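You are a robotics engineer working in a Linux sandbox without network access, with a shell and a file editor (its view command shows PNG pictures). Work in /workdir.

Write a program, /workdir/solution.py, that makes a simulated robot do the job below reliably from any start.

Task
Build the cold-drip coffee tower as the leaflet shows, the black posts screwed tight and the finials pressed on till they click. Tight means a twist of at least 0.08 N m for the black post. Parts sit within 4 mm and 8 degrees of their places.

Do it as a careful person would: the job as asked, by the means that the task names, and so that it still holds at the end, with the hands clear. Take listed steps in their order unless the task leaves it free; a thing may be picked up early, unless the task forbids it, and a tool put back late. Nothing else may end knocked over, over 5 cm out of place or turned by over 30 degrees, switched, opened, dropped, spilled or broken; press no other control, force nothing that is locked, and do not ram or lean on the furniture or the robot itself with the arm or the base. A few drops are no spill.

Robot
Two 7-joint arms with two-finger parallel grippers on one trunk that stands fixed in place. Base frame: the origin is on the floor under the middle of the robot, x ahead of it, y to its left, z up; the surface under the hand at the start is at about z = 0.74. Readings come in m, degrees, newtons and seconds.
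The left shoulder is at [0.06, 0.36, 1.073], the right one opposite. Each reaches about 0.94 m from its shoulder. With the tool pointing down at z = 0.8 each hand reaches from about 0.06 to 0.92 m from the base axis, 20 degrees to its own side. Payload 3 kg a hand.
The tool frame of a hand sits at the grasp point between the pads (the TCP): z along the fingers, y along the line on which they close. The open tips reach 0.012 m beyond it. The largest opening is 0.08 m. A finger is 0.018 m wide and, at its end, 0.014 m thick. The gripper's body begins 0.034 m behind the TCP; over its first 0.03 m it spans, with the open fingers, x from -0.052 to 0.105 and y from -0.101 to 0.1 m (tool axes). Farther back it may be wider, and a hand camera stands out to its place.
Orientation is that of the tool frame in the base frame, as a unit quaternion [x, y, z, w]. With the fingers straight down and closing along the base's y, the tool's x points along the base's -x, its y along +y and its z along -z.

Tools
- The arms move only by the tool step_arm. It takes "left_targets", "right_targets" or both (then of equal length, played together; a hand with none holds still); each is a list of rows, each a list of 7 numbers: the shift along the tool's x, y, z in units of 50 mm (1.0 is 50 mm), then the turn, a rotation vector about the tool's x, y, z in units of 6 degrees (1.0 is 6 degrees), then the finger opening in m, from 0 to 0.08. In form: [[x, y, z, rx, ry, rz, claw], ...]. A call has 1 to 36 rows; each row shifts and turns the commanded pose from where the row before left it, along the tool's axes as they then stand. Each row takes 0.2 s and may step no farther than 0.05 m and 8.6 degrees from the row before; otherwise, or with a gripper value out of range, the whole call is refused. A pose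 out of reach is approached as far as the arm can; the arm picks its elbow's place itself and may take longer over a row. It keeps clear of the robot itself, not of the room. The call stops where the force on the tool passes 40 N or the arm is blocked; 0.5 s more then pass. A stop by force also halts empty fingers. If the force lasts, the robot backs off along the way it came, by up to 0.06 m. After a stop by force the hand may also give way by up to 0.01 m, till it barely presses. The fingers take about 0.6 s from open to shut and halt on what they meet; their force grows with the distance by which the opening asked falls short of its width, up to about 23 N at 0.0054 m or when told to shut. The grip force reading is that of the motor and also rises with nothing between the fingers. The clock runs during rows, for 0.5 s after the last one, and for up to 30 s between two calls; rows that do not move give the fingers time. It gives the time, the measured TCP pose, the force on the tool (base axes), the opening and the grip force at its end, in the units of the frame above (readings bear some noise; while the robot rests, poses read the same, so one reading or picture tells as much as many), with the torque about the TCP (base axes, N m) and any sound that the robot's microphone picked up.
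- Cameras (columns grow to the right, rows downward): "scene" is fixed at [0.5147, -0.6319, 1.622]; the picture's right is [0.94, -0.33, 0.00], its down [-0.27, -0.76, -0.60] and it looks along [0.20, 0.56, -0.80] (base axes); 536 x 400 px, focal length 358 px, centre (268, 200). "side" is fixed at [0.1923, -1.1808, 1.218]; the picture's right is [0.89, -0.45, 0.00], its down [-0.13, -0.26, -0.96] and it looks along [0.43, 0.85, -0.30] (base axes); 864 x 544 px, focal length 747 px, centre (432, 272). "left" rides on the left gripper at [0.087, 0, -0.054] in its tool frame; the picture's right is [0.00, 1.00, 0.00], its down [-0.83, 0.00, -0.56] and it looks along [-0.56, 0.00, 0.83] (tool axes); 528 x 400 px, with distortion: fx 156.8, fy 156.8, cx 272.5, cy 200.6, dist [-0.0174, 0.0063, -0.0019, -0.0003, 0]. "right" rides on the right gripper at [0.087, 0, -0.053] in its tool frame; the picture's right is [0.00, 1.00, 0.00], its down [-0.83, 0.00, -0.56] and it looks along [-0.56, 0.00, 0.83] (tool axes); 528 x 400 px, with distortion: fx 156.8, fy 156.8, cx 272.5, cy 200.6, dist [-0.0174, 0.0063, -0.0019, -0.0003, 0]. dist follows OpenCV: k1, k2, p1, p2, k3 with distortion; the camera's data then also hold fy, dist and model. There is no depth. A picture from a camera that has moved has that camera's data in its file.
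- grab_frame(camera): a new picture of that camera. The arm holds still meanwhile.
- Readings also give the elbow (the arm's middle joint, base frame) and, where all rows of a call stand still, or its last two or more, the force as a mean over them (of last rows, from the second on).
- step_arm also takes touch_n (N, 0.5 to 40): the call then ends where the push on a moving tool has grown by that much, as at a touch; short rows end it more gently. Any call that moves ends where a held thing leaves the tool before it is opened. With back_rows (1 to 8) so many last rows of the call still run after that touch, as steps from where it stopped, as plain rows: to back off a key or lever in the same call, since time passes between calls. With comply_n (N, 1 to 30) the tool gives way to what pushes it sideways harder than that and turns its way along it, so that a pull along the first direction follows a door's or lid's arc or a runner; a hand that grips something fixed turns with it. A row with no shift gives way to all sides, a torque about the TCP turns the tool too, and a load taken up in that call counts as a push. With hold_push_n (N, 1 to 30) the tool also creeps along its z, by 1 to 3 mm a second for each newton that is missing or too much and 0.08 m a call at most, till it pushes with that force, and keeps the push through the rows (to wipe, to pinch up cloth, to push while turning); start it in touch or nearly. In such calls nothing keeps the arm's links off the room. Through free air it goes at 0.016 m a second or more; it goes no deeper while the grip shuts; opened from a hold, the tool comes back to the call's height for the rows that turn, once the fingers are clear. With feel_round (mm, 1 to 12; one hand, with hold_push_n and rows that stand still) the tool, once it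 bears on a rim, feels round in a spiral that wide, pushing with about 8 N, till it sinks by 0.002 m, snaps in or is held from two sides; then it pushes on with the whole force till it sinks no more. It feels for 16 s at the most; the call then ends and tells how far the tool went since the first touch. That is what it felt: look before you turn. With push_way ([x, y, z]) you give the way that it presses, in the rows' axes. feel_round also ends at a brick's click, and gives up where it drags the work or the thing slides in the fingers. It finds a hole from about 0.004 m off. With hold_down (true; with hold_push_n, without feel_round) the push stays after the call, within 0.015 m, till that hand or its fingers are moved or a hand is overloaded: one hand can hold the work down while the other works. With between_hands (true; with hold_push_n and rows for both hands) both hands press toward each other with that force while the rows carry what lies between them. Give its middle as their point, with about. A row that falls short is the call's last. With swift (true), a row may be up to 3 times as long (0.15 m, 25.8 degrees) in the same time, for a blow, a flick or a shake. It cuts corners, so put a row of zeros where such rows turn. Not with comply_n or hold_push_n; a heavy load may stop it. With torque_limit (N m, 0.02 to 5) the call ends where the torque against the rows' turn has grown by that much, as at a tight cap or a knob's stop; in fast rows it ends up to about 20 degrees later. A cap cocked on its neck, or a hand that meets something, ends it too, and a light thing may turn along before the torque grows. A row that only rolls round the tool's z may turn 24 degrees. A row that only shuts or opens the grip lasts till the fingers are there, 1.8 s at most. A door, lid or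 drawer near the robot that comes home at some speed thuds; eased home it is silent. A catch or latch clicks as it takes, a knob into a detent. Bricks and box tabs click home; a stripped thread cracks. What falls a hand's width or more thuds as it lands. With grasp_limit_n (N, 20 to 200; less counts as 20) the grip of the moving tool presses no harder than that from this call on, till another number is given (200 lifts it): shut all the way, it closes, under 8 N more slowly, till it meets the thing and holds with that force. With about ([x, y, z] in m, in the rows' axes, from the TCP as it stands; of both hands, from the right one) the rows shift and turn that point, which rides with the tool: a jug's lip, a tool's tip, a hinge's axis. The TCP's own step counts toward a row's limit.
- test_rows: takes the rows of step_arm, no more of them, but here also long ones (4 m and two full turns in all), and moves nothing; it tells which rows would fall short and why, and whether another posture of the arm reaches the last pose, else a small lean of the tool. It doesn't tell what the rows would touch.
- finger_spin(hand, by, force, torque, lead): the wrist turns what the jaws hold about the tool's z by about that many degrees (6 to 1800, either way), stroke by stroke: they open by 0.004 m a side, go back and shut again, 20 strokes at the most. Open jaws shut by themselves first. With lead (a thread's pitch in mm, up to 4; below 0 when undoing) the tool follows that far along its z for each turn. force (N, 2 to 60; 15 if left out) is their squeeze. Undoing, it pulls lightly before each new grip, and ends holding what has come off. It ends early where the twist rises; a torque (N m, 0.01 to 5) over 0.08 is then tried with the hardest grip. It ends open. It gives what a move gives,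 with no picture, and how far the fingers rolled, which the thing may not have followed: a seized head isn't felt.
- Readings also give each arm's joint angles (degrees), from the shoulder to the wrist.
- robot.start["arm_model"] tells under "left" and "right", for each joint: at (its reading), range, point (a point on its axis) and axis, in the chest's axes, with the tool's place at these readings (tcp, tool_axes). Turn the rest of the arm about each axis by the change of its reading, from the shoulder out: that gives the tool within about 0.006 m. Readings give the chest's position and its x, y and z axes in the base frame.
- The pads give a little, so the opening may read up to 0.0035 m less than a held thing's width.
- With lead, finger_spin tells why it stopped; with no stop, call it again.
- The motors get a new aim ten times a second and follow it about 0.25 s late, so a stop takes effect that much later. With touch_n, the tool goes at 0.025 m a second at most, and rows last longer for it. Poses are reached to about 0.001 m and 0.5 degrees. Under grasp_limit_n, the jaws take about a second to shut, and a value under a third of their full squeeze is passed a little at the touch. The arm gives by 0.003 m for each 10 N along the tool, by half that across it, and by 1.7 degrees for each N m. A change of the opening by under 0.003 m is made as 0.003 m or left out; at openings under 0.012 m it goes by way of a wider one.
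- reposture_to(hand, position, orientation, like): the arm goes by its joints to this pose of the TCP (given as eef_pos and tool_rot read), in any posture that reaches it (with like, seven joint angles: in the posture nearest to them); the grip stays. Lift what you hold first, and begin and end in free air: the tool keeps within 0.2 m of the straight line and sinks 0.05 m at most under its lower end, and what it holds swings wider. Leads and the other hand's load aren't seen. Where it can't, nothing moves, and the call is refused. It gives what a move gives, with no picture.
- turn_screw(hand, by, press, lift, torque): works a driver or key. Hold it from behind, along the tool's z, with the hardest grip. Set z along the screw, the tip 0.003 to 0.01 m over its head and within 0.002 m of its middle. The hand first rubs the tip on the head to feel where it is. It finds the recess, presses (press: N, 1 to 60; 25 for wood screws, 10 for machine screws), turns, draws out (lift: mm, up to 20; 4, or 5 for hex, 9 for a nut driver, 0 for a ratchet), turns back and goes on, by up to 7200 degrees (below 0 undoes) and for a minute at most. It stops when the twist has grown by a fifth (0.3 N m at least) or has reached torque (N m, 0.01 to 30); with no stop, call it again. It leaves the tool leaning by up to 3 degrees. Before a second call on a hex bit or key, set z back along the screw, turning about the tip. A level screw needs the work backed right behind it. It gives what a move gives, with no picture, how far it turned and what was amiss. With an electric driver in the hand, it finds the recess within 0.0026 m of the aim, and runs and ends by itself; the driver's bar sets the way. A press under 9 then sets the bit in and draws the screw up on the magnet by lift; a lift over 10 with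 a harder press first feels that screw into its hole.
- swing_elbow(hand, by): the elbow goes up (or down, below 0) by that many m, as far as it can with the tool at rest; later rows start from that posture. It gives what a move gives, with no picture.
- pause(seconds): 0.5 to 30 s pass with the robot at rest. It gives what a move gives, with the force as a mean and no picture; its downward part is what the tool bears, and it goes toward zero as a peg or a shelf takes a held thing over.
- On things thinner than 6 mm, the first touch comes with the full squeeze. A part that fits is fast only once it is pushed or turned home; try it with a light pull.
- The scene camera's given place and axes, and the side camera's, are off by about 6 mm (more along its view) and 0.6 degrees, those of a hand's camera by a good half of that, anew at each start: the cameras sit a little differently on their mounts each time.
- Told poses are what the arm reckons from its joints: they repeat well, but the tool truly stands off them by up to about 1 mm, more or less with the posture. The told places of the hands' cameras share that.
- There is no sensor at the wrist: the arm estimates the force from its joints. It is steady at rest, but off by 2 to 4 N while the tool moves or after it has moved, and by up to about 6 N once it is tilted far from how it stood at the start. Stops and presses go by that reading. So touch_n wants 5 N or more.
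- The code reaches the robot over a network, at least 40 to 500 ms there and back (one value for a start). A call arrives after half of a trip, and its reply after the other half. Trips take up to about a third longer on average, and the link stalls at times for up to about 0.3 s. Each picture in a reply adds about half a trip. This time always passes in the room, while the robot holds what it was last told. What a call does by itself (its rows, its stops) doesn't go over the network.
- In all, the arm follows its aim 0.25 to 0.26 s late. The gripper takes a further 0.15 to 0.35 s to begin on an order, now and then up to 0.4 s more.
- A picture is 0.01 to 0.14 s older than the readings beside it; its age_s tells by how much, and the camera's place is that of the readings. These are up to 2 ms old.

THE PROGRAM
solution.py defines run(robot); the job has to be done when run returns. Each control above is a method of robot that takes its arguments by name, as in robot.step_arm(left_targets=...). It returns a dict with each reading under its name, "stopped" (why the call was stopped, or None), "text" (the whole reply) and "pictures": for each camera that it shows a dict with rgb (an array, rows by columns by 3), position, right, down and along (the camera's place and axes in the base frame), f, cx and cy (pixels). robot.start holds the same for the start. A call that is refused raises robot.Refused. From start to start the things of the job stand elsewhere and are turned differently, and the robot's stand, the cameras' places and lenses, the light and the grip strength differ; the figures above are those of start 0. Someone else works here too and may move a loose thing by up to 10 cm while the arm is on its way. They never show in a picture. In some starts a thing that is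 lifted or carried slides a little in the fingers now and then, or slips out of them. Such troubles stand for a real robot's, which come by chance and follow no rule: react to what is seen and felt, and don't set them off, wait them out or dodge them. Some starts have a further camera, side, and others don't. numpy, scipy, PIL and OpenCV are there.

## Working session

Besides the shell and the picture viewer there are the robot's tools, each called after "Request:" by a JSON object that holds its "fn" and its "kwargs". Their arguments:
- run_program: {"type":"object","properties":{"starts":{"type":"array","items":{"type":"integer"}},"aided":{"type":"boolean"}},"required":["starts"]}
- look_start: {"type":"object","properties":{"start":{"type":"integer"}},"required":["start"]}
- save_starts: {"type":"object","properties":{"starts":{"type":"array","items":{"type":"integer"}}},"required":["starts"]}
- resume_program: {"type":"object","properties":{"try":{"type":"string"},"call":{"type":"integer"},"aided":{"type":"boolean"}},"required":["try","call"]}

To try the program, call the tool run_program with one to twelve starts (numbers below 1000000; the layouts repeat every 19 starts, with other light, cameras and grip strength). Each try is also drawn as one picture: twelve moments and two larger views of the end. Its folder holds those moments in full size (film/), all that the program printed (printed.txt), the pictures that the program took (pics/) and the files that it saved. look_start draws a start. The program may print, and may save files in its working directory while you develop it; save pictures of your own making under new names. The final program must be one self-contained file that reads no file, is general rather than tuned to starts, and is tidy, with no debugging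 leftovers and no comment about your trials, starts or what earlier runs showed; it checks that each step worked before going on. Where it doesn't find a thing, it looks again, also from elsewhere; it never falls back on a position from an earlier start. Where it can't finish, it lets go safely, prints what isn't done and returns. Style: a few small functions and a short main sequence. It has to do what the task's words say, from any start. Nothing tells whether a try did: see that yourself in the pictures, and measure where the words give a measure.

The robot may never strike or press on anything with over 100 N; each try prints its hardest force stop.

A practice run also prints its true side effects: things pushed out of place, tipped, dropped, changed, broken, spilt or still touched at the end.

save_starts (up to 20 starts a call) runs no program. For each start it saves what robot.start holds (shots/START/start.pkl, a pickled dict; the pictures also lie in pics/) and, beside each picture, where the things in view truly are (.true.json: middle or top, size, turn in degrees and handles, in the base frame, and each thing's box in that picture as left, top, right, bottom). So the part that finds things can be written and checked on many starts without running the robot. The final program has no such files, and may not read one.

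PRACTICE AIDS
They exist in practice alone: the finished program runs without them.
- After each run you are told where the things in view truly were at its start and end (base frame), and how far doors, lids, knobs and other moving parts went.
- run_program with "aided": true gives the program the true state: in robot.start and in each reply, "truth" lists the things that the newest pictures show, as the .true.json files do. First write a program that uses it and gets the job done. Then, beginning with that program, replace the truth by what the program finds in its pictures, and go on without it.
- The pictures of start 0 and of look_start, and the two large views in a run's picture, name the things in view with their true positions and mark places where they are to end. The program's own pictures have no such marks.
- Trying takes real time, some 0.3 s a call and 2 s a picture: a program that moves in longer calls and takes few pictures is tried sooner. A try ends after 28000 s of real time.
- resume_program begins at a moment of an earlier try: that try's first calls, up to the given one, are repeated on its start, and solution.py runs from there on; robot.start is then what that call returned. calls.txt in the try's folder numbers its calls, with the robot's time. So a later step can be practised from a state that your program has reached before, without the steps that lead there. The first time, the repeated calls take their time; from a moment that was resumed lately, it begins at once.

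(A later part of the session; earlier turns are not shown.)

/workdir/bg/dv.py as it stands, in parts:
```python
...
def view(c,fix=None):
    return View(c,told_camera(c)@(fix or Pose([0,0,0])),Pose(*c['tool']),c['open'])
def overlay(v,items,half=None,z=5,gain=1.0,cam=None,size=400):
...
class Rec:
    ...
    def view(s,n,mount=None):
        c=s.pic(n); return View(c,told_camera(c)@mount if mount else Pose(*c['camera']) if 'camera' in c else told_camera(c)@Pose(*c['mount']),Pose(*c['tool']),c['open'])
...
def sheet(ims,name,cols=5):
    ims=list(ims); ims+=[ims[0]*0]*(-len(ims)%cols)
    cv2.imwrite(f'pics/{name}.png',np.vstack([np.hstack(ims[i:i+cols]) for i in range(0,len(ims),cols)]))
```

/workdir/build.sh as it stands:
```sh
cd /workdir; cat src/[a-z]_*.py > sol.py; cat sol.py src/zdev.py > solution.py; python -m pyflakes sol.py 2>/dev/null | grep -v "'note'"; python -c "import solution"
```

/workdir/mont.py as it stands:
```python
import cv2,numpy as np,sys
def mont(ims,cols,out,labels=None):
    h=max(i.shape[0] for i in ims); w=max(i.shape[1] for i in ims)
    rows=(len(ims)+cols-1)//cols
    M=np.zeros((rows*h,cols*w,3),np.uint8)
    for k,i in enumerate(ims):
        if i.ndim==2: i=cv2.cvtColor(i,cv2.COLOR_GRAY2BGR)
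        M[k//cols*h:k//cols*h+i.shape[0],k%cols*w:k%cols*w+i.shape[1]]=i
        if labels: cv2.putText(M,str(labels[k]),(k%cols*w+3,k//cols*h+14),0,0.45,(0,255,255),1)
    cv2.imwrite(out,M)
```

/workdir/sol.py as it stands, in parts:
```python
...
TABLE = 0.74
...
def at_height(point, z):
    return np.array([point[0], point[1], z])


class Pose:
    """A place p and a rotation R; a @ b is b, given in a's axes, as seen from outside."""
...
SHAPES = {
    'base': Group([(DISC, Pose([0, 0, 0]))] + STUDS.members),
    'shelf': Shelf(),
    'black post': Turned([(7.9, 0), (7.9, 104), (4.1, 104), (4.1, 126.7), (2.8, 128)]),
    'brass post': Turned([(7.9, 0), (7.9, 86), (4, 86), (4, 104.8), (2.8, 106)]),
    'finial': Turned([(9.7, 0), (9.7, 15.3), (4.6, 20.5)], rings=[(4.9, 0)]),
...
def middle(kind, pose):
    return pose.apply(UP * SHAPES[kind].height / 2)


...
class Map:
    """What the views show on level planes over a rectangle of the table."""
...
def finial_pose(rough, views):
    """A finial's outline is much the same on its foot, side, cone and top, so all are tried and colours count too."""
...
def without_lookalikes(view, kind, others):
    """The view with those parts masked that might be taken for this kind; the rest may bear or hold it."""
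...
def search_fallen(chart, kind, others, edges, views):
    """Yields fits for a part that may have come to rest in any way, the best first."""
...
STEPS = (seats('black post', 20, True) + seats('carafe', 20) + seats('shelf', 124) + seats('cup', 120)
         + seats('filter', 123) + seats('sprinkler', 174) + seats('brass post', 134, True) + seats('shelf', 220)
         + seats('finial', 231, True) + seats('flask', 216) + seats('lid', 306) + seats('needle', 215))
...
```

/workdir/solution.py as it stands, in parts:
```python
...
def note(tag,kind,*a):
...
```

```bash
cd /workdir; sed -n 440,868p src/g_job.py; cat dv.py; cat t85.py
```

```text
        tool = tool_pose(point, yaw, pitch) @ Pose([0, 0, -0.008])
        tool = tool.shifted(UP * (level - tool.apply(finger_points(0))[:, 2].min()))
        path = [tool.shifted(share * shift) for share in (0, 0.5, 1)]
        if all(map(hand.reaches, path)):
            cost = max(awkwardness(hand, tool, everything), *(awkwardness(hand, p, room, opening + MM) for p in path))
            yield Plan(cost + abs(pitch) / 50 + 10 * np.linalg.norm(shift), hand, path[0], path[-1])


def pushes(bench, part):
    """Yields the ways in which shut fingertips can push a lying part clear: an extra cost, a plan and the opening."""
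    room, centre = bench.room([part]), middle(part.kind, part.pose)
    outline, level = np.array(columns_of(part.kind, part.pose)), max(TABLE + 0.003, centre[2] - 0.012)
    for shift, spin in itertools.product(ways_out(bench, part), range(0, 360, 15)):
        way = unit(shift)
        behind = centre - way * (np.max((centre[:2] - outline[:, :2]) @ way[:2] + outline[:, 2]) + 0.019)
        for plan in strokes(bench, room, behind, bearing(way) + spin, level, shift + 0.008 * way, 0):
            yield abs(wrap(spin, 90)) / 60, plan, 0


def draws(bench, part):
    """Yields, like pushes, the ways to pinch a long part, even askew, and to draw it clear behind the fingers."""
    kind, room = part.kind, bench.room([part])
    for z, back, skew in itertools.product(PINCHES.get(kind, ()), (0, 180), range(-54, 55, 18)):
        point, yaw = part.pose.apply(UP * z), part.pose.yaw + skew
        flat = resting(kind, at_height(point, TABLE), yaw, LYING[kind])
        flat = flat.shifted(at_height(point - flat.apply(UP * z), 0))
        for shift in np.outer(np.arange(0.05, 0.18, 0.03), heading(yaw + back)):
            there = Part(kind, flat.shifted(shift))
            if lies_free(bench, there, room) and taking_cost(bench, there, room) < FAIR:
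                opening = GRIPS[kind].width + 0.016 + abs(skew) / 2500
                level = max(underside(kind, part.pose) + MM, point[2] - 0.01)
                for flip in (0, 180):
                    for plan in strokes(bench, above_floor(room, part), point, yaw + flip, level, shift, opening):
                        yield abs(skew) / 40, plan, opening
                break


def get_clear(bench, part):
    """Slowly pushes or draws a fallen part out of a corner in which no hand can take it, or moves a tall neighbour."""
    _, (cost, hand, start, end), opening = min(itertools.chain(pushes(bench, part), draws(bench, part)),
                                               key=lambda way: way[0] + way[1].cost, default=(0, NO_PLAN, 0))
    note('push %.3f' % opening, part.kind, Plan(cost, hand, start, end))
    if cost < BLOCKED:
        hand.grip(opening)
        travel(bench, hand, hand.drawn_in(start.shifted(UP * 0.05)))
        if not hand.move(start, step=0.005, touch_n=8) or hand.pose.p[2] < start.p[2] + 0.002:
            hand.grip(0)
            hand.move(end, step=0.004, touch_n=12)
            hand.grip(opening)
        hand.rise(0.06)
        hand.failed.append(start)
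        part.pose = part.pose.shifted(end.p - start.p)
        bench.lose(part, 'has to be looked at anew')
    for other in bench.parts:
        shape = SHAPES[other.kind]
        if (other.kind not in RACKED and standing(other.pose) and shape.height > 0.04
                and gap(other.pose.p, part.pose.p) < shape.radius + 0.1):
            move_aside(bench, other, (part.pose.p, part.pose.p))
            raise Trouble(f'the {other.kind} was in the way')


def move_aside(bench, part, keep_clear=()):
    """Sets a part down on a better spot, off the stretch keep_clear, and as near to upright as can be done."""
    room, kind, places = bench.room([part]), part.kind, []
    if kind != 'needle':
        places += standing_places(bench, part, keep_clear)
    if not standing(part.pose):
        detour = (-12 if upended(part.pose) else 5) + sum(cost for cost, _ in places[:1])
        places += [(detour + cost, pose) for cost, pose in lying_places(bench, part)]
    plans = [(plan_carry(hand, part, target, room), cost) for cost, target in places for hand in bench.hands]
    plan, _ = min(plans, key=lambda entry: entry[0].cost + entry[1], default=(NO_PLAN, 0))
    note('aside', kind, plan)
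    if plan.cost > BLOCKED and not standing(part.pose):
        get_clear(bench, part)
    if plan.cost > BLOCKED + 5:
        raise Stuck(f'there is no way to move the {kind}')
    hand, target = plan.hand, plan.put @ plan.take.inverse() @ part.pose
    pick(bench, part, plan)
    carry(bench, plan, 0.02 if standing(part.pose) else 0.04)
    for _ in range(3):
        look_at_load(hand)
        tool = tool_for(hand, target)
        if (tool.inverse() @ hand.pose).lean < 3:
            break
        hand.go(hand.drawn_in(tool.shifted(UP * 0.04)))
    height = lower(hand, tool, 0.01)
    note('down', kind, hand, height)
    if height > 0.006:
        bench.fixtures.append((*middle(kind, target)[:2], 0.06, TABLE + height))
        raise Trouble(f'something lies where the {kind} was to go')
    part.pose = hand.pose @ hand.load.pose
    part.pose = upright(at_height(part.pose.p, TABLE), part.pose.yaw) if standing(target) else part.pose
    bench.parts.append(part)
    let_go(hand)
    if abs(height) > 0.004 or min(target.lean, abs(target.lean - LYING.get(kind, 0))) > 5:
        bench.lose(part, 'has to be looked at anew')


def within_reach(bench):
    """Whether the left hand can screw on all posts, and the right hand fill the tower."""
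    studs = [bench.base.pose.apply(POST_CIRCLE * heading(corner)) for corner in CORNERS]
    return (max(gap(stud, bench.left.shoulder) for stud in studs) < 0.795
            and gap(bench.base.pose.p, bench.right.shoulder) < 0.78)


def in_the_way(bench, site):
    """The parts that the base would meet on its way to the site."""
    def meets(part):
        columns = np.array(columns_of(part.kind, part.pose) + [(*part.pose.p[:2], 0.03, 0)] * (part.kind in RACKED))
        return np.min(distances(columns, bench.base.pose.p, site) - columns[:, 2]) < DISC.radius + 0.015
    return list(filter(meets, bench.parts))


def choose_site(bench):
    """The nearest place for the base within both hands' reach, with few and movable things in the way."""
    here = bench.base.pose.p

    def cost(site):
        return (gap(site, here) + 0.01 * sum(gap(part.pose.p, site) < 0.15 for part in bench.parts)
                + sum(9 if part.kind in RACKED else 0.04 for part in in_the_way(bench, site)))
    sites = [site for site in here + grid(0.24, 0.01) if 0.66 < gap(site, bench.left.shoulder) < 0.725
             and gap(site, bench.right.shoulder) < 0.76 and site[0] > bench.edges[0] + 0.11]
    for site in sorted(sites, key=cost):
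        if all(part.kind not in RACKED and standing_places(bench, part, (here, site))
               for part in in_the_way(bench, site)):
            return site
    raise Stuck('there is no room to bring the base within reach')


def slide_base(bench, site):
    """Draws the base to the site by a stud, if possible by one that leads the way."""
    base = bench.base
    shift, room, plans = site - base.pose.p, bench.room([base]), []
    for hand, corner, yaw in itertools.product(bench.hands, CORNERS, range(0, 360, 15)):
        arm = base.pose.R @ heading(corner)
        ends = [tool_pose(base.pose.p + POST_CIRCLE * arm + UP * GRIPS['base'].height + way, yaw) for way in (0, shift)]
        if all(hand.reaches(end) for end in ends):
            cost = max(awkwardness(hand, ends[0].shifted(share * shift), room) for share in (0, 0.33, 0.67, 1))
            plans.append(Plan(cost + 20 * (np.linalg.norm(shift) - arm @ shift), hand, *ends))
    if not plans:
        raise Stuck('the base is out of reach')
    plan = min(plans, key=lambda plan: plan.cost)
    note('slide', 'base', plan)
    take(bench, base, plan)
    start = plan.hand.pose
    plan.hand.move(start.shifted(shift), step=0.005, touch_n=20)
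    note('slid', 'base', plan.hand, 0)
    base.pose = base.pose.shifted(at_height(plan.hand.pose.p - start.p, 0))
    plan.hand.grip(0.018)
    plan.hand.rise(0.04)
    find_tower(bench, base.pose.p)


def bring_base_near(bench):
    for _ in range(8):
        if within_reach(bench):
            return
        site = choose_site(bench)
        blocking = in_the_way(bench, site)
        if blocking:
            tallest = max(blocking, key=lambda part: SHAPES[part.kind].height)
            if not uncover(bench, tallest):
                move_aside(bench, tallest, (bench.base.pose.p, site))
        else:
            slide_base(bench, site)
    raise Stuck('the base does not get within reach')


def room_at(bench, number, part):
    """What will stand round the part at a later step."""
    done = {kind for kind, _ in STEPS[:number]} - {kind for kind, _ in STEPS[number:]}
    return bench.room([part] + [other for other in bench.parts if other.kind in done], STEPS[:number])


def off_seat(bench, part, seat):
    return np.linalg.norm(part.pose.p - bench.base.pose.apply(seat.p))


def plan_step(bench, part, number):
    kind, seat = STEPS[number]
    if any(off_seat(bench, other, seat) < 0.03 for other in bench.of_kind(kind) if other is not part):
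        return NO_PLAN
    if standing(part.pose):
        pitches = PITCHES[:1 if kind in UPRIGHT_ONLY else 4]
    else:
        pitches = PITCHES if kind == 'needle' else ()
    return plan_carry(bench.hand_for(kind), part, bench.base.pose @ seat, room_at(bench, number, part),
                      GRIPS[kind].entry, pitches)


def assign(bench, kind, now):
    """Which of the like parts serves best for which of the steps to come: (step, part, plan) for each."""
    numbers = [number for number in range(now, len(STEPS)) if STEPS[number][0] == kind]
    plans = {(number, part): plan_step(bench, part, number) for number in numbers for part in bench.of_kind(kind)}
    pairs = min((list(zip(numbers, order)) for order in itertools.permutations(bench.of_kind(kind))),
                key=lambda pairs: sum(min(plans[pair].cost, 99) * 0.9 ** rank for rank, pair in enumerate(pairs)))
    return [(*pair, plans[pair]) for pair in pairs]


def taking_cost(bench, part, room=None):
    return min(plan_carry(hand, part, None, room or bench.room([part])).cost for hand in bench.hands)


def schedule_moves(bench, now):
    """Marks the parts that had better be moved before the growing tower gets in their way."""
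    for kind in {part.kind for part in bench.parts if part.move_before is None} - set(RACKED):
        for turn_comes, part, plan in assign(bench, kind, now):
            part.move_before = -1
            if plan.cost > FAIR and standing(part.pose):
                costs = {number: taking_cost(bench, part, room_at(bench, number, part))
                         for number in range(now, turn_comes + 1)}
                least = min(costs.values())
                if least < costs[turn_comes] - 0.5:
                    part.move_before = max(number for number, cost in costs.items() if cost < least + 0.2)


def neighbours_in_the_way(bench, part):
    """The fewest standing parts that have to go before a hand can get at this one."""
    movable = [other for other in bench.parts if other is not part and other.kind != 'needle' and standing(other.pose)]
    fixed, opening, options = above_floor(bench.room([part] + movable), part), GRIPS[part.kind].width + 0.018, []
    alone = {other: fixed._replace(columns=np.array(columns_of(other.kind, other.pose))) for other in movable}
    for hand, pitch in itertools.product(bench.hands, PITCHES[::2]):
        for tool in (tool for _, takes in holds(part, pitch) for tool in takes[::2]):
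            if hand.reaches(tool) and awkwardness(hand, tool, fixed, opening) < FAIR:
                options.append([other for other in movable if clearance(hand, tool, alone[other], opening) < 0.004])
    return min(options, key=len, default=[])


def uncover(bench, part):
    """Moves the neighbours that keep the hands from a part, and tells whether any could be moved."""
    count = 0
    with contextlib.suppress(Stuck):
        while count < 4 and taking_cost(bench, part) > 9 and (blocking := neighbours_in_the_way(bench, part)):
            move_aside(bench, min(blocking, key=lambda other: taking_cost(bench, other)),
                       (part.pose.p, top_end(part.kind, part.pose)))
            count += 1
    return count > 0


def make_ready(bench, number):
    """Makes the moves that are due before a step, and gives the step's part and the plan for it."""
    kind = STEPS[number][0]
    if number == 0:
        bring_base_near(bench)
    schedule_moves(bench, number)
    for part in [part for part in bench.parts if part.move_before == number]:
        with contextlib.suppress(Stuck):
            uncover(bench, part)
            move_aside(bench, part)
        part.move_before = -1
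    if not bench.of_kind(kind):
        find_part(bench, kind, bench.base.pose.p)
    with contextlib.suppress(Stuck):
        return get_at(bench, number)
    if kind not in bench.doubted:
        bench.doubted.add(kind)
        bench.lose(assign(bench, kind, number)[0][1], 'may not be where it seems to be')
    raise Stuck(f'there is no safe way to fetch the {kind}')


def get_at(bench, number):
    """Moves and rights parts till this step's part can be fetched, and gives the part and the plan for it."""
    kind = STEPS[number][0]
    for _ in range(8):
        _, part, plan = assign(bench, kind, number)[0]
        note('plan', kind, plan)
        if plan.cost < FAIR + 2 * (not standing(part.pose)):
            return part, plan
        if uncover(bench, part):
            continue
        may_move = not part.moved and kind not in RACKED
        if not standing(part.pose) or may_move and taking_cost(bench, part) < plan.cost - 2:
            part.moved = standing(part.pose)
            move_aside(bench, part)
        elif plan.cost < BLOCKED:
            return part, plan
        else:
            if part.pose.lean > 5:
                get_clear(bench, part)
            break
    raise Stuck(f'no hand gets at the {kind}')


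# ---------------------------------------------------------------- building

SEARCH = np.array([(0, 0), (0, 0), (-1.8, 0), (1.8, 0), (0, 1.8), (0, -1.8), (-3.5, 0), (3.5, 0)]) * MM


def follow_tower(bench, view):
    """Measures where the tower stands, as this view's hand sees it."""
    result = locate(tower_of(bench.built), [bench.base.pose], grid(0.009, 0.0015), [view], [0.003, 0.003, 0, 0, 0, 3])
    note('tower', 'base', result, bench.base.pose)
    if result.support < 0.3:
        bench.lose(bench.base, 'is not where it was')
    bench.base.pose = result.pose


def seat_part(bench, hand, seat):
    """Lowers the held part onto its seat. Where it catches, looks again and tries a little to each side."""
    grip = GRIPS[hand.load.kind]
    for x, y in SEARCH:
        follow_tower(bench, look_at_load(hand))
        tool = tool_for(hand, bench.base.pose @ seat)
        height = lower(hand, tool.shifted(turn(UP * tool.yaw) @ [x, y, 0]), grip.entry)
        note('down', hand.load.kind, hand, height)
        if height < grip.slack:
            return
        over = tool.shifted(UP * (grip.entry + 0.012))
        hand.go(Pose(at_height(hand.pose.p, over.p[2]), tool.R), over.shifted(0.012 * heading(tool.yaw)), step=0.006)
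    raise Trouble(f'the {hand.load.kind} does not go into its place')


def screw_tight(hand, seat):
    """Turns a post that rests on its stud till the twist rises, with the fingers along it."""
    if hand.pose.lean < 178:
        post = hand.load
        let_go(hand)
        hand.go(tool_pose(seat.apply(UP * 0.15), hand.pose.yaw))
        hand.move(tool_pose(seat.apply(UP * 0.104), hand.pose.yaw), step=0.005, touch_n=10)
        hand.grip(0)
        hand.load = post
    if not any(hand.screw(GRIPS['black post'].width + 0.012) for _ in range(4)):
        let_go(hand)
        raise Stuck('the black post does not get tight')


def shows_in_place(bench, number, views):
    follow_tower(bench, views[-1])
    result, seat = on_tower(bench, number, views, 0.006), bench.base.pose @ STEPS[number][1]
    note('check', STEPS[number][0], result, seat)
    return result.support > CLEARLY and np.linalg.norm(result.pose.p - seat.p) < 0.004


def seen_in_place(bench, hand, number):
    """Whether a step's part sits on its seat, as seen from where the hand let go of it or from other sides."""
    kind, seat = STEPS[number]
    target = bench.base.pose @ seat
    if gap(hand.pose.p, target.p) < 0.06:
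        hand.grip(OPEN)
        if shows_in_place(bench, number, [hand.look()]):
            return True
    return shows_in_place(bench, number, look_round(bench, target.p, top_of(kind, target) + 0.05, 2))


def press_finial(bench, seat):
    """Presses the finial straight down till it clicks."""
    hand, tool = point_at(bench, bench.top_on('finial', seat))
    for force in (24, 29, 34):
        hand.go(tool.shifted(UP * 0.006))
        stopped = hand.move(tool.shifted(-UP * 0.027), step=0.0012, touch_n=force)
        note('pressed', hand.heard, hand, hand.pose.p[2] - tool.p[2])
        hand.rise(0.02 if stopped else 0.045)
        if 'snap' in bench.left.heard + bench.right.heard:
            return
    raise Stuck('the finial does not click')


def install(bench, number):
    """One step of the leaflet. A black post that is on its stud already is not lifted, as its thread may hold.
    The filter hardly shows in the cup, so it is felt for."""
    kind, seat = STEPS[number]
    hand = bench.hand_for(kind)
    if len(bench.built) == number:
        part, plan = make_ready(bench, number)
        pick(bench, part, plan)
        bench.left.heard = bench.right.heard = ''
        if kind != 'black post' or off_seat(bench, part, seat) > GRIPS[kind].slack:
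            carry(bench, plan, GRIPS[kind].entry + 0.012)
            seat_part(bench, hand, seat)
        if kind == 'black post':
            screw_tight(hand, bench.base.pose @ seat)
        bench.built.append((kind, seat))
        let_go(hand)
    if not (felt_at(bench, bench.top_on(kind, seat)) if kind == 'filter' else seen_in_place(bench, hand, number)):
        bench.built.pop()
        bench.lose(Part(kind, bench.base.pose @ seat), 'is not in its place')
    if kind == 'finial':
        press_finial(bench, seat)


def free_hands(bench):
    """Returns what the hands hold, and draws empty fingers up and open."""
    for hand in bench.hands:
        if hand.load:
            put_down(bench, hand)
        elif hand.claw < OPEN:
            hand.grip(hand.opening + 0.012)
            hand.rise(0.035)
        hand.claw = OPEN


def persist(bench, action, *arguments):
    """Finds again what has been lost and carries an action out, anew after any trouble."""
    for attempt in range(16):
        try:
            if attempt:
                free_hands(bench)
            while bench.lost:
                kind, near = bench.lost[0]
                find_tower(bench, near) if kind == 'base' else find_part(bench, kind, near)
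                bench.lost.pop(0)
            return action(bench, *arguments)
        except Trouble as trouble:
            print(f'Trying again: {trouble}.')
    raise Stuck('the same step keeps going wrong')


def withdraw(bench):
    """Frees the hands and parks them."""
    for _ in range(3):
        try:
            free_hands(bench)
            for hand in bench.hands:
                park(bench, hand)
            return
        except (Trouble, bench.robot.Refused) as trouble:
            print(f'The hands are not clear yet: {trouble}.')


def run(robot):
    bench = Bench(robot)
    try:
        persist(bench, survey)
        note('survey', '', bench)
        for number in range(len(STEPS)):
            persist(bench, install, number)
    except (Stuck, Trouble, robot.Refused) as reason:
        print(f'Stopped: {reason}. Not done:', ', '.join(kind for kind, _ in STEPS[len(bench.built):]))
    withdraw(bench)
from sol import *
from mont import mont
import pickle,time
np.set_printoptions(precision=2,suppress=True,linewidth=170)
STARTS=(19,20,21,22,23,24,25,29,30,32)
NAME={'tower base':'base','three-armed shelf':'shelf','brass finial':'finial','ceramic filter':'filter','sprinkler plate':'sprinkler','flask lid':'lid','drip needle':'needle','small carafe':'carafe','grounds cup':'cup','water flask':'flask','black post':'black post','brass post':'brass post'}
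def load(s): return pickle.load(open(f'runs/008_start{s}/d1.pkl','rb'))
def tpose(t):
    p=np.array([*t['centre'][:2],t['foot_top_z'][0]]); k=NAME[t['name']]
    if k=='shelf': p-=0.016*heading(t['yaw']+90)
    return upright(p,t['yaw']+90)
def view(c,fix=None):
    return View(c,told_camera(c)@(fix or Pose([0,0,0])),Pose(*c['tool']),c['open'])
def overlay(v,items,half=None,z=5,gain=1.0,cam=None,size=400):
    cam=cam or v.camera
    uvs=[]
    for shape,pose in items:
        o=shape.outline(pose.inverse().apply(cam.p)); uvs.append(v.project(pose.apply(o.points),cam))
    uv=np.vstack(uvs); c=(uv.min(0)+uv.max(0))/2; half=half or np.ptp(uv,axis=0).max()/2+8
    z=size/2/half
    M=np.array([[z,0,size/2-z*c[0]],[0,z,size/2-z*c[1]]])
    im=cv2.warpAffine(np.clip(np.clip(v.rgb[...,::-1],0,9)**0.8*200*gain,0,255).astype(np.uint8),M,(size,size),flags=cv2.INTER_CUBIC)
    for (u,w),s in zip(uv,v.sees(uv)): cv2.circle(im,(int(round((u*z+M[0,2])*8)),int(round((w*z+M[1,2])*8))),8,(0,255,0) if s else (0,0,255),-1,cv2.LINE_AA,3)
    return im
CAMPLAY=np.array([3*MM,3*MM,4*MM,.5,.5,.5])
def calib(p,T,side):
    vs=[view(c) for k,c in p.items() if k[:2]=='c'+side]
    t=[t for t in T if t['name']=='tower base'][0] if side=='R' else sorted([t for t in T if t['name']=='three-armed shelf'],key=lambda t:t['centre'][0])[0]
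    f=fit(SHAPES[NAME[t['name']]],tpose(t),vs,[5*MM,5*MM,.3*MM,0,0,3],(8,6,4,3,2,2,2),CAMPLAY)
    return f,tpose(t),vs,SHAPES[NAME[t['name']]]
class Rec:
    def __init__(s,run):
        import glob
        s.R=pickle.load(open(glob.glob(f'runs/{run}*/rec.pkl')[-1],'rb')); s.pics=s.R['pics']
        s.fits=[(f[0],f[1],f[2],Pose(*f[3]),Pose(*f[4]),f[5]) for f in s.R['fits'] if len(f)==6]
    def pic(s,n): return dict(s.pics[n],rgb=cv2.imdecode(s.pics[n]['rgb'],1))
    def view(s,n,mount=None):
        c=s.pic(n); return View(c,told_camera(c)@mount if mount else Pose(*c['camera']) if 'camera' in c else told_camera(c)@Pose(*c['mount']),Pose(*c['tool']),c['open'])
    def show(s,n,tag=None,which=4,**kw):
        f=[f for f in s.fits if f[0]==n and tag in(None,f[1])][0]
        im=overlay(s.view(n),[(shape_of(f[2],f[which]),f[which])],**kw)
        cv2.putText(im,'%d %s %.2f'%(n,f[1],f[5]),(4,16),0,.55,(255,255,0),2); return im
def sheet(ims,name,cols=5):
    ims=list(ims); ims+=[ims[0]*0]*(-len(ims)%cols)
    cv2.imwrite(f'pics/{name}.png',np.vstack([np.hstack(ims[i:i+cols]) for i in range(0,len(ims),cols)]))
# offline find_part on saved pictures
from replay import *
import sys,time,t83
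def bench22():
    B=surveyed('026_start700022'); V=[view(B,n) for n in('110','112','114')]; C=[view(B,n) for n in('125','127')]
    B.parts=[p for p in B.parts if not(p.kind=='black post' and p.pose.p[0]<.7)]; B.built=list(STEPS[:1])
    for k in (0,):
        ps=search(Map(V,np.array([.4,-.25]),np.array([.9,.25])),'base',1,[],B.edges); print([p.p*1e3 for p in ps])
    r=locate(tower_of(B.built),[upright(ps[0].p,y) for y in range(0,360,4)],grid(.006,.002),V,[.003,.003,0,0,0,3]); B.base.pose=r.pose; note('base','',r)
    return B,V,C,'black post',np.array([.6647,.3059,TABLE])
def offline(B,V,C,kind,centre):
    masked=[copy.deepcopy(v) for v in V]
    for v,(other,pose) in itertools.product(masked,B.things()):
        if other not in THREEFOLD or kind in('lid','shelf') or pose.p[2]>TABLE+.05: v.cover(hulls_of(other,pose))
    chart=Map(masked,centre-.22,centre+.22); t=time.time(); out=[]
    for g in itertools.islice(search_fallen(chart,kind,B.things(),B.edges,V),3):
        note('guess',kind,g); print('  mid',middle(kind,g.pose)*1e3,'%.0f s'%(time.time()-t)); t=time.time()
        r=any_pose(kind,middle(kind,g.pose),C,.024,g.pose); note('found',kind,r); print('  mid',middle(kind,r.pose)*1e3,is_new(kind,r.pose,B.things()),'%.0f s'%(time.time()-t)); t=time.time(); out.append(r)
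    return out
def draw(kind,pose,views):
    ims=[]
    for v in views:
        u=v.project(middle(kind,pose)).round().astype(int); S=2; H=90
        im=cv2.resize(np.pad(v.picture['rgb'],((200,200),(200,200),(0,0)))[u[1]+200-H:u[1]+200+H,u[0]+200-H:u[0]+200+H],None,fx=S,fy=S,interpolation=cv2.INTER_CUBIC)
        for q in trace(shape_of(kind,pose),pose,v,v.camera).uv: cv2.circle(im,tuple(((q-u+H+.5)*S).astype(int).tolist()),1,(255,0,0),-1)
        ims.append(im)
    return np.hstack(ims)
if __name__=='__main__':
  rows=[]
  for c in sys.argv[1:]:
    if c=='22': B,V,C,kind,centre=bench22()
    else:
        near=surveyed(t83.CASES[c][0]).of_kind('needle')[0].pose.p; B,V,C=t83.scene(*t83.CASES[c]); kind='needle'; centre=at_height(V[1].tool.p,TABLE)
    out=offline(B,V,C,kind,centre); r=out[0]; rows.append(draw(kind,r.pose,V+C)); pickle.dump((B.base.pose,settled(kind,r.pose)),open(f'states/fallen{c}.pkl','wb'))
  Image.fromarray(np.vstack(rows)).save('pics/a.png')
```

```bash
cd /workdir; cat > t89.py <<'E'
from dv import *
import sol
sol.note=lambda *a:None
R=Rec('030_start229'); print(R.R.keys(), list(R.R['states'].keys()))
S=R.R['states']['stuck']; print(type(S), S.keys() if hasattr(S,'keys') else len(S))
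E
OMP_NUM_THREADS=1 python t89.py; cat src/zdev.py | head -70
```

```text
dict_keys(['pics', 'fits', 'truth', 'states', 'arms']) ['survey', (0, 43), (1, 90), (2, 110), (3, 135), (4, 151), (5, 166), (6, 190), (7, 207), (8, 221), (9, 236), (10, 250), (11, 264), (12, 290), (13, 311), (14, 330), (14, 400), (14, 423), (14, 429), (14, 448), 'stuck']
<class 'dict'> dict_keys(['edges', 'walls', 'fixtures', 'built', 'parts'])


# ================================================================ development harness
import sys, pickle, time, traceback
np.set_printoptions(precision=1, suppress=True, linewidth=200)
NAME={'tower base':'base','three-armed shelf':'shelf','brass finial':'finial','ceramic filter':'filter','sprinkler plate':'sprinkler','flask lid':'lid','drip needle':'needle','small carafe':'carafe','grounds cup':'cup','water flask':'flask','black post':'black post','brass post':'brass post'}
REC={'pics':[],'fits':[],'truth':[],'states':{},'arms':[]}
class Proxy:
    def __init__(s,r): s.r=r; s.start=r.start; s.Refused=r.Refused; s.n=0; s.truth=r.start.get('truth',[]); s.clock=0
    def __getattr__(s,name):
        def call(**kw):
            rep=getattr(s.r,name)(**kw); s.n+=1; s.clock=rep.get('clock',s.clock)
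            if 'truth' in rep: s.truth=rep['truth'] if isinstance(rep['truth'],list) else rep['truth'].get('things',[])
            if name=='grab_frame':
                s.clock=s.clock
                REC['pics'].append(dict(rep['pictures'][kw['camera']],rgb=cv2.imencode('.png',np.asarray(rep['pictures'][kw['camera']]['rgb']))[1],call=s.n,side=kw['camera'],truth=s.truth)); rep['pictures'][kw['camera']]['no']=len(REC['pics'])-1
            else:
                REC['arms'].append((s.n,s.clock,name,*[np.r_[rep[a+'_eef_pos'],rep[a+'_tool_rot'],rep[a+'_elbow'],rep[a+'_joint angles'],rep[a+'_force'],rep[a+'_ft_torque'],rep[a+'_opening'],rep[a+'_grip_force']] for a in('left','right')]))
                extra={k:v for k,v in rep.items() if not k.startswith(('left','right','chest')) and k not in('text','clock','pictures','truth','stopped','taken','stops so far') and not k.startswith('stopped in')}
                why=rep['stopped']
                if why and 'as much as was asked' in why: why='T'
                if why or extra: print('   #%d %.0fs'%(s.n,s.clock),name,(why or '')[:150],extra)
            return rep
        return call
def tpose(t):
    p=np.array([*t['centre'][:2],t['foot_top_z'][0]]); k=NAME[t['name']]
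    if k=='shelf': p-=0.016*heading(t['yaw']+90)
    return upright(p,t['yaw']+90)
def vs_truth(kind,pose):
    c=[t for t in PX.truth if NAME.get(t['name'])==kind]
    if not c: return ''
    t=min(c,key=lambda t:np.linalg.norm(t['centre']-middle(kind,pose))); q=tpose(t)
    if t['tilt']>5 or pose.lean>5:
        e=middle(kind,pose)-t['centre']
        return 'miderr %s lean %.0f true %s'%(e*1e3,pose.lean,t['tilt']) if np.linalg.norm(e)<.06 else 'lean %.0f'%pose.lean
    if np.linalg.norm(q.p-pose.p)>0.04: return ''
    return 'err %s tilt %s'%((pose.p-q.p)*1e3,t['tilt'])+(' yaw %.1f'%wrap(pose.yaw-q.yaw,120) if kind in('base','shelf') else '')
_view=View.__init__
def _vinit(s,picture,camera,tool,opening):
    _view(s,picture,camera,tool,opening); REC['pics'][picture['no']].update(tool=(tool.p,tool.R),open=opening,camera=(camera.p,camera.R))
View.__init__=_vinit
def note(tag,kind,*a):
    h='#%d %.0fs %s %s'%(PX.n,PX.clock,tag,kind)
    if a and isinstance(a[0],Fit):
        d=a[1].inverse()@a[0].pose; REC['fits'].append((len(REC['pics'])-1,tag,kind,(a[1].p,a[1].R),(a[0].pose.p,a[0].pose.R),a[0].support))
        print(h,'pic',len(REC['pics'])-1,'sup %.2f'%a[0].support,'moved',(a[0].pose.p-a[1].p)*1e3,turn_of(d.R),vs_truth(kind,a[2] if len(a)>2 else a[0].pose))
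    elif a and isinstance(a[0],Hand):
        hd=a[0]; print(h,'f',hd.force,'open %.1f'%(hd.opening*1e3),'height %.1f'%(a[1]*1e3))
    elif a and isinstance(a[0],Plan):
        p=a[0]; print('=====',h,'cost %.2f'%p.cost,p.hand and p.hand.side,*(('take',p.take.p*1e3,'yaw %.0f pitch %.0f'%(p.take.yaw,180-p.take.lean),'put',p.put.p*1e3,'yaw %.0f pitch %.0f'%(p.put.yaw,180-p.put.lean)) if p.take and p.put else ()))
    elif a and isinstance(a[0],Bench):
        b=a[0]; REC['states']['survey']=dict(edges=b.edges,parts=[(p.kind,p.pose.p,p.pose.R) for p in [b.base]+b.parts]); print(h,np.array(b.edges)*1e3,[(hd.mount.p*1e3,turn_of(hd.mount.R),hd.offset*1e3) for hd in (b.left,b.right)])
        for p in [b.base]+b.parts: print('     ',p.kind,p.pose.p*1e3,'%.0f'%p.pose.yaw,vs_truth(p.kind,p.pose))
    else: print(h,*a)
_run=run
def run(robot):
    global PX
    out=sys.stdout; sys.stdout=open('log.txt','w',buffering=1); PX=Proxy(robot); t0=time.time()
    try: _run(PX)
    except Exception: traceback.print_exc(file=sys.stdout); print('FAILED',traceback.format_exc().split('\n')[-2][:150],file=out)
    finally:
        print('wall %.0f sim %.0f calls %d'%(time.time()-t0,PX.clock,PX.n))
        import resource; print('peak MB',resource.getrusage(0).ru_maxrss//1024)
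        pickle.dump(REC,open('rec.pkl','wb')); sys.stdout=out
_install=install
def install(bench,number):
    REC['states'][number,PX.n]=dict(edges=bench.edges,walls=bench.walls,fixtures=bench.fixtures,built=len(bench.built),parts=[(p.kind,p.pose.p,p.pose.R) for p in [bench.base]+bench.parts])
    try: return _install(bench,number)
    except Stuck:
        REC['states']['stuck']=dict(edges=bench.edges,walls=bench.walls,fixtures=bench.fixtures,built=len(bench.built),parts=[(p.kind,p.pose.p,p.pose.R) for p in [bench.base]+bench.parts]); raise
```

```bash
cd /workdir; cat > t89.py <<'E'
from dv import *
import sol,itertools
sol.note=lambda *a:None
R=Rec('030_start229'); S=R.R['states'][(14,330)]
parts=[(k,Pose(p,Rm)) for k,p,Rm in S['parts']]
base=parts[0][1]
fin=[p for p in parts if p[0]=='finial']; print([(p[1].p*1e3) for p in fin])
things=[p for p in parts if p[0]!='finial']+[(k,base@s) for k,s in STEPS[:S['built']]]
for pics in ([73,74,75],[76,77,78],[81,82,83]):
    V=[R.view(n) for n in pics]; centre=at_height(np.mean([v.tool.p for v in V],0),TABLE); t=time.time()
    chart=Map([without_lookalikes(v,'finial',things) for v in V],centre-.22,centre+.22)
    print(pics,centre*1e3)
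    for g in itertools.islice(search_fallen(chart,'finial',things,S['edges'],V),3):
        r=finial_pose(g,V)
        print('  %.2f'%g.support,middle('finial',g.pose)*1e3,'lean %.0f'%g.pose.lean,'-> %.2f'%r.support,middle('finial',r.pose)*1e3,'lean %.0f'%r.pose.lean,'%.0fs'%(time.time()-t))
E
OMP_NUM_THREADS=1 timeout 400 python t89.py; grep -i -n "finial" runs/030_start229/*.txt | tail -8 | cut -c1-260
```

```text
[array([ 857.57, -390.07,  740.  ])]
[73, 74, 75] [ 735.3  -243.67  740.  ]
  0.50 [ 575.98 -392.16  762.  ] lean 1 -> 0.54 [ 577.59 -388.09  762.69] lean 134 6s
[76, 77, 78] [ 808.13 -319.93  740.  ]
[81, 82, 83] [ 588.2  -320.17  740.  ]
  0.50 [ 578.65 -385.96  761.06] lean 91 -> 0.54 [ 577.95 -386.9   766.2 ] lean 0 7s
runs/030_start229/log.txt:194:#431 1216s take finial pic 105 sup 0.54 moved [-3.1 -2.4  0. ] [ 0.  0. -0.] 
runs/030_start229/log.txt:195:Trying again: the finial has not come between the fingers.
runs/030_start229/log.txt:196:#444 1237s guess finial pic 108 sup 0.45 moved [0. 0. 0.] [0. 0. 0.] 
runs/030_start229/log.txt:197:#448 1249s found finial pic 110 sup 0.49 moved [-0.1 -7.9 -1.2] [-64.4  -0.3   0.3] 
runs/030_start229/log.txt:198:===== #448 1249s plan finial cost inf None
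runs/030_start229/log.txt:199:===== #448 1249s aside finial cost 311.96 right take [ 697.7 -122.9  768.2] yaw -72 pitch 49 put [ 776.1 -239.5  756.6] yaw 88 pitch 17
runs/030_start229/log.txt:200:===== #448 1249s push 0.000 finial cost 383.87 right take [709.3 -89.  764.7] yaw -42 pitch 42 put [ 690.9 -175.   764.7] yaw -42 pitch 42
runs/030_start229/log.txt:201:Stopped: there is no safe way to fetch the finial. Not done: finial, flask, lid, needle
```

```bash
cd /workdir; cat >> t89.py <<'E'
        ims=globals().setdefault('ims',[])
        ims+=[overlay(v,[(SHAPES['finial'],r.pose)],half=40,size=260) for v in V]
sheet(ims,'a',3)
E
OMP_NUM_THREADS=1 timeout 400 python t89.py; grep -n "SURELY\|CLEARLY\|FAINTLY" src/c_vision.py src/a_head.py | head -3
```

```text
[array([ 857.57, -390.07,  740.  ])]
[73, 74, 75] [ 735.3  -243.67  740.  ]
  0.50 [ 575.98 -392.16  762.  ] lean 1 -> 0.54 [ 577.59 -388.09  762.69] lean 134 6s
[76, 77, 78] [ 808.13 -319.93  740.  ]
[81, 82, 83] [ 588.2  -320.17  740.  ]
  0.50 [ 578.65 -385.96  761.06] lean 91 -> 0.54 [ 577.95 -386.9   766.2 ] lean 0 6s
src/c_vision.py:6:FAINTLY, CLEARLY, SURELY = 0.35, 0.42, 0.49
src/c_vision.py:187:    return other if other.support > max(CLEARLY, expected.support + 0.15) else expected
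```

View /workdir/pics/a.png

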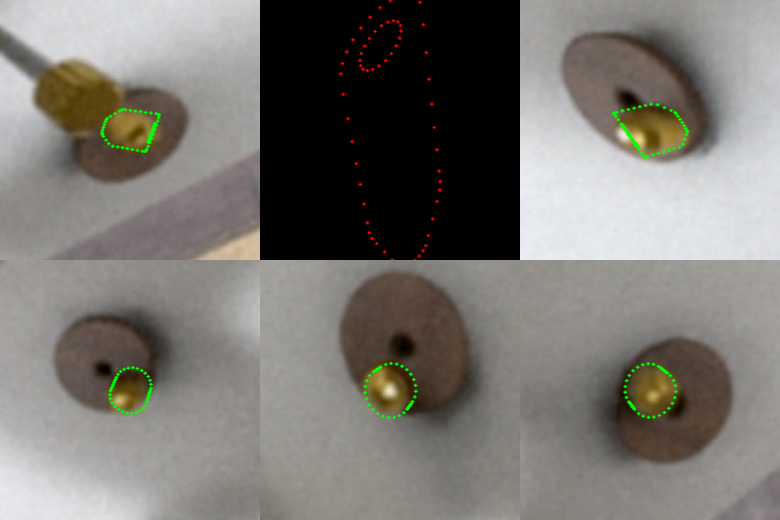

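```bash
cd /workdir; sh build.sh; python final.py; cp solution.py clean_v9.py; rm -rf src_v9; cp -r src src_v9; grep -c "note(" solution.py; grep -n "open(" solution.py
```

```text
2091 lines, longest 120
[(20, 'calibrate'), (20, 'get_at'), (20, 'slide_base'), (21, 'get_clear'), (21, 'install'), (21, 'silhouette'), (23, 'find_part'), (28, 'any_pose'), (33, 'move_aside'), (38, 'fit')]
0
```

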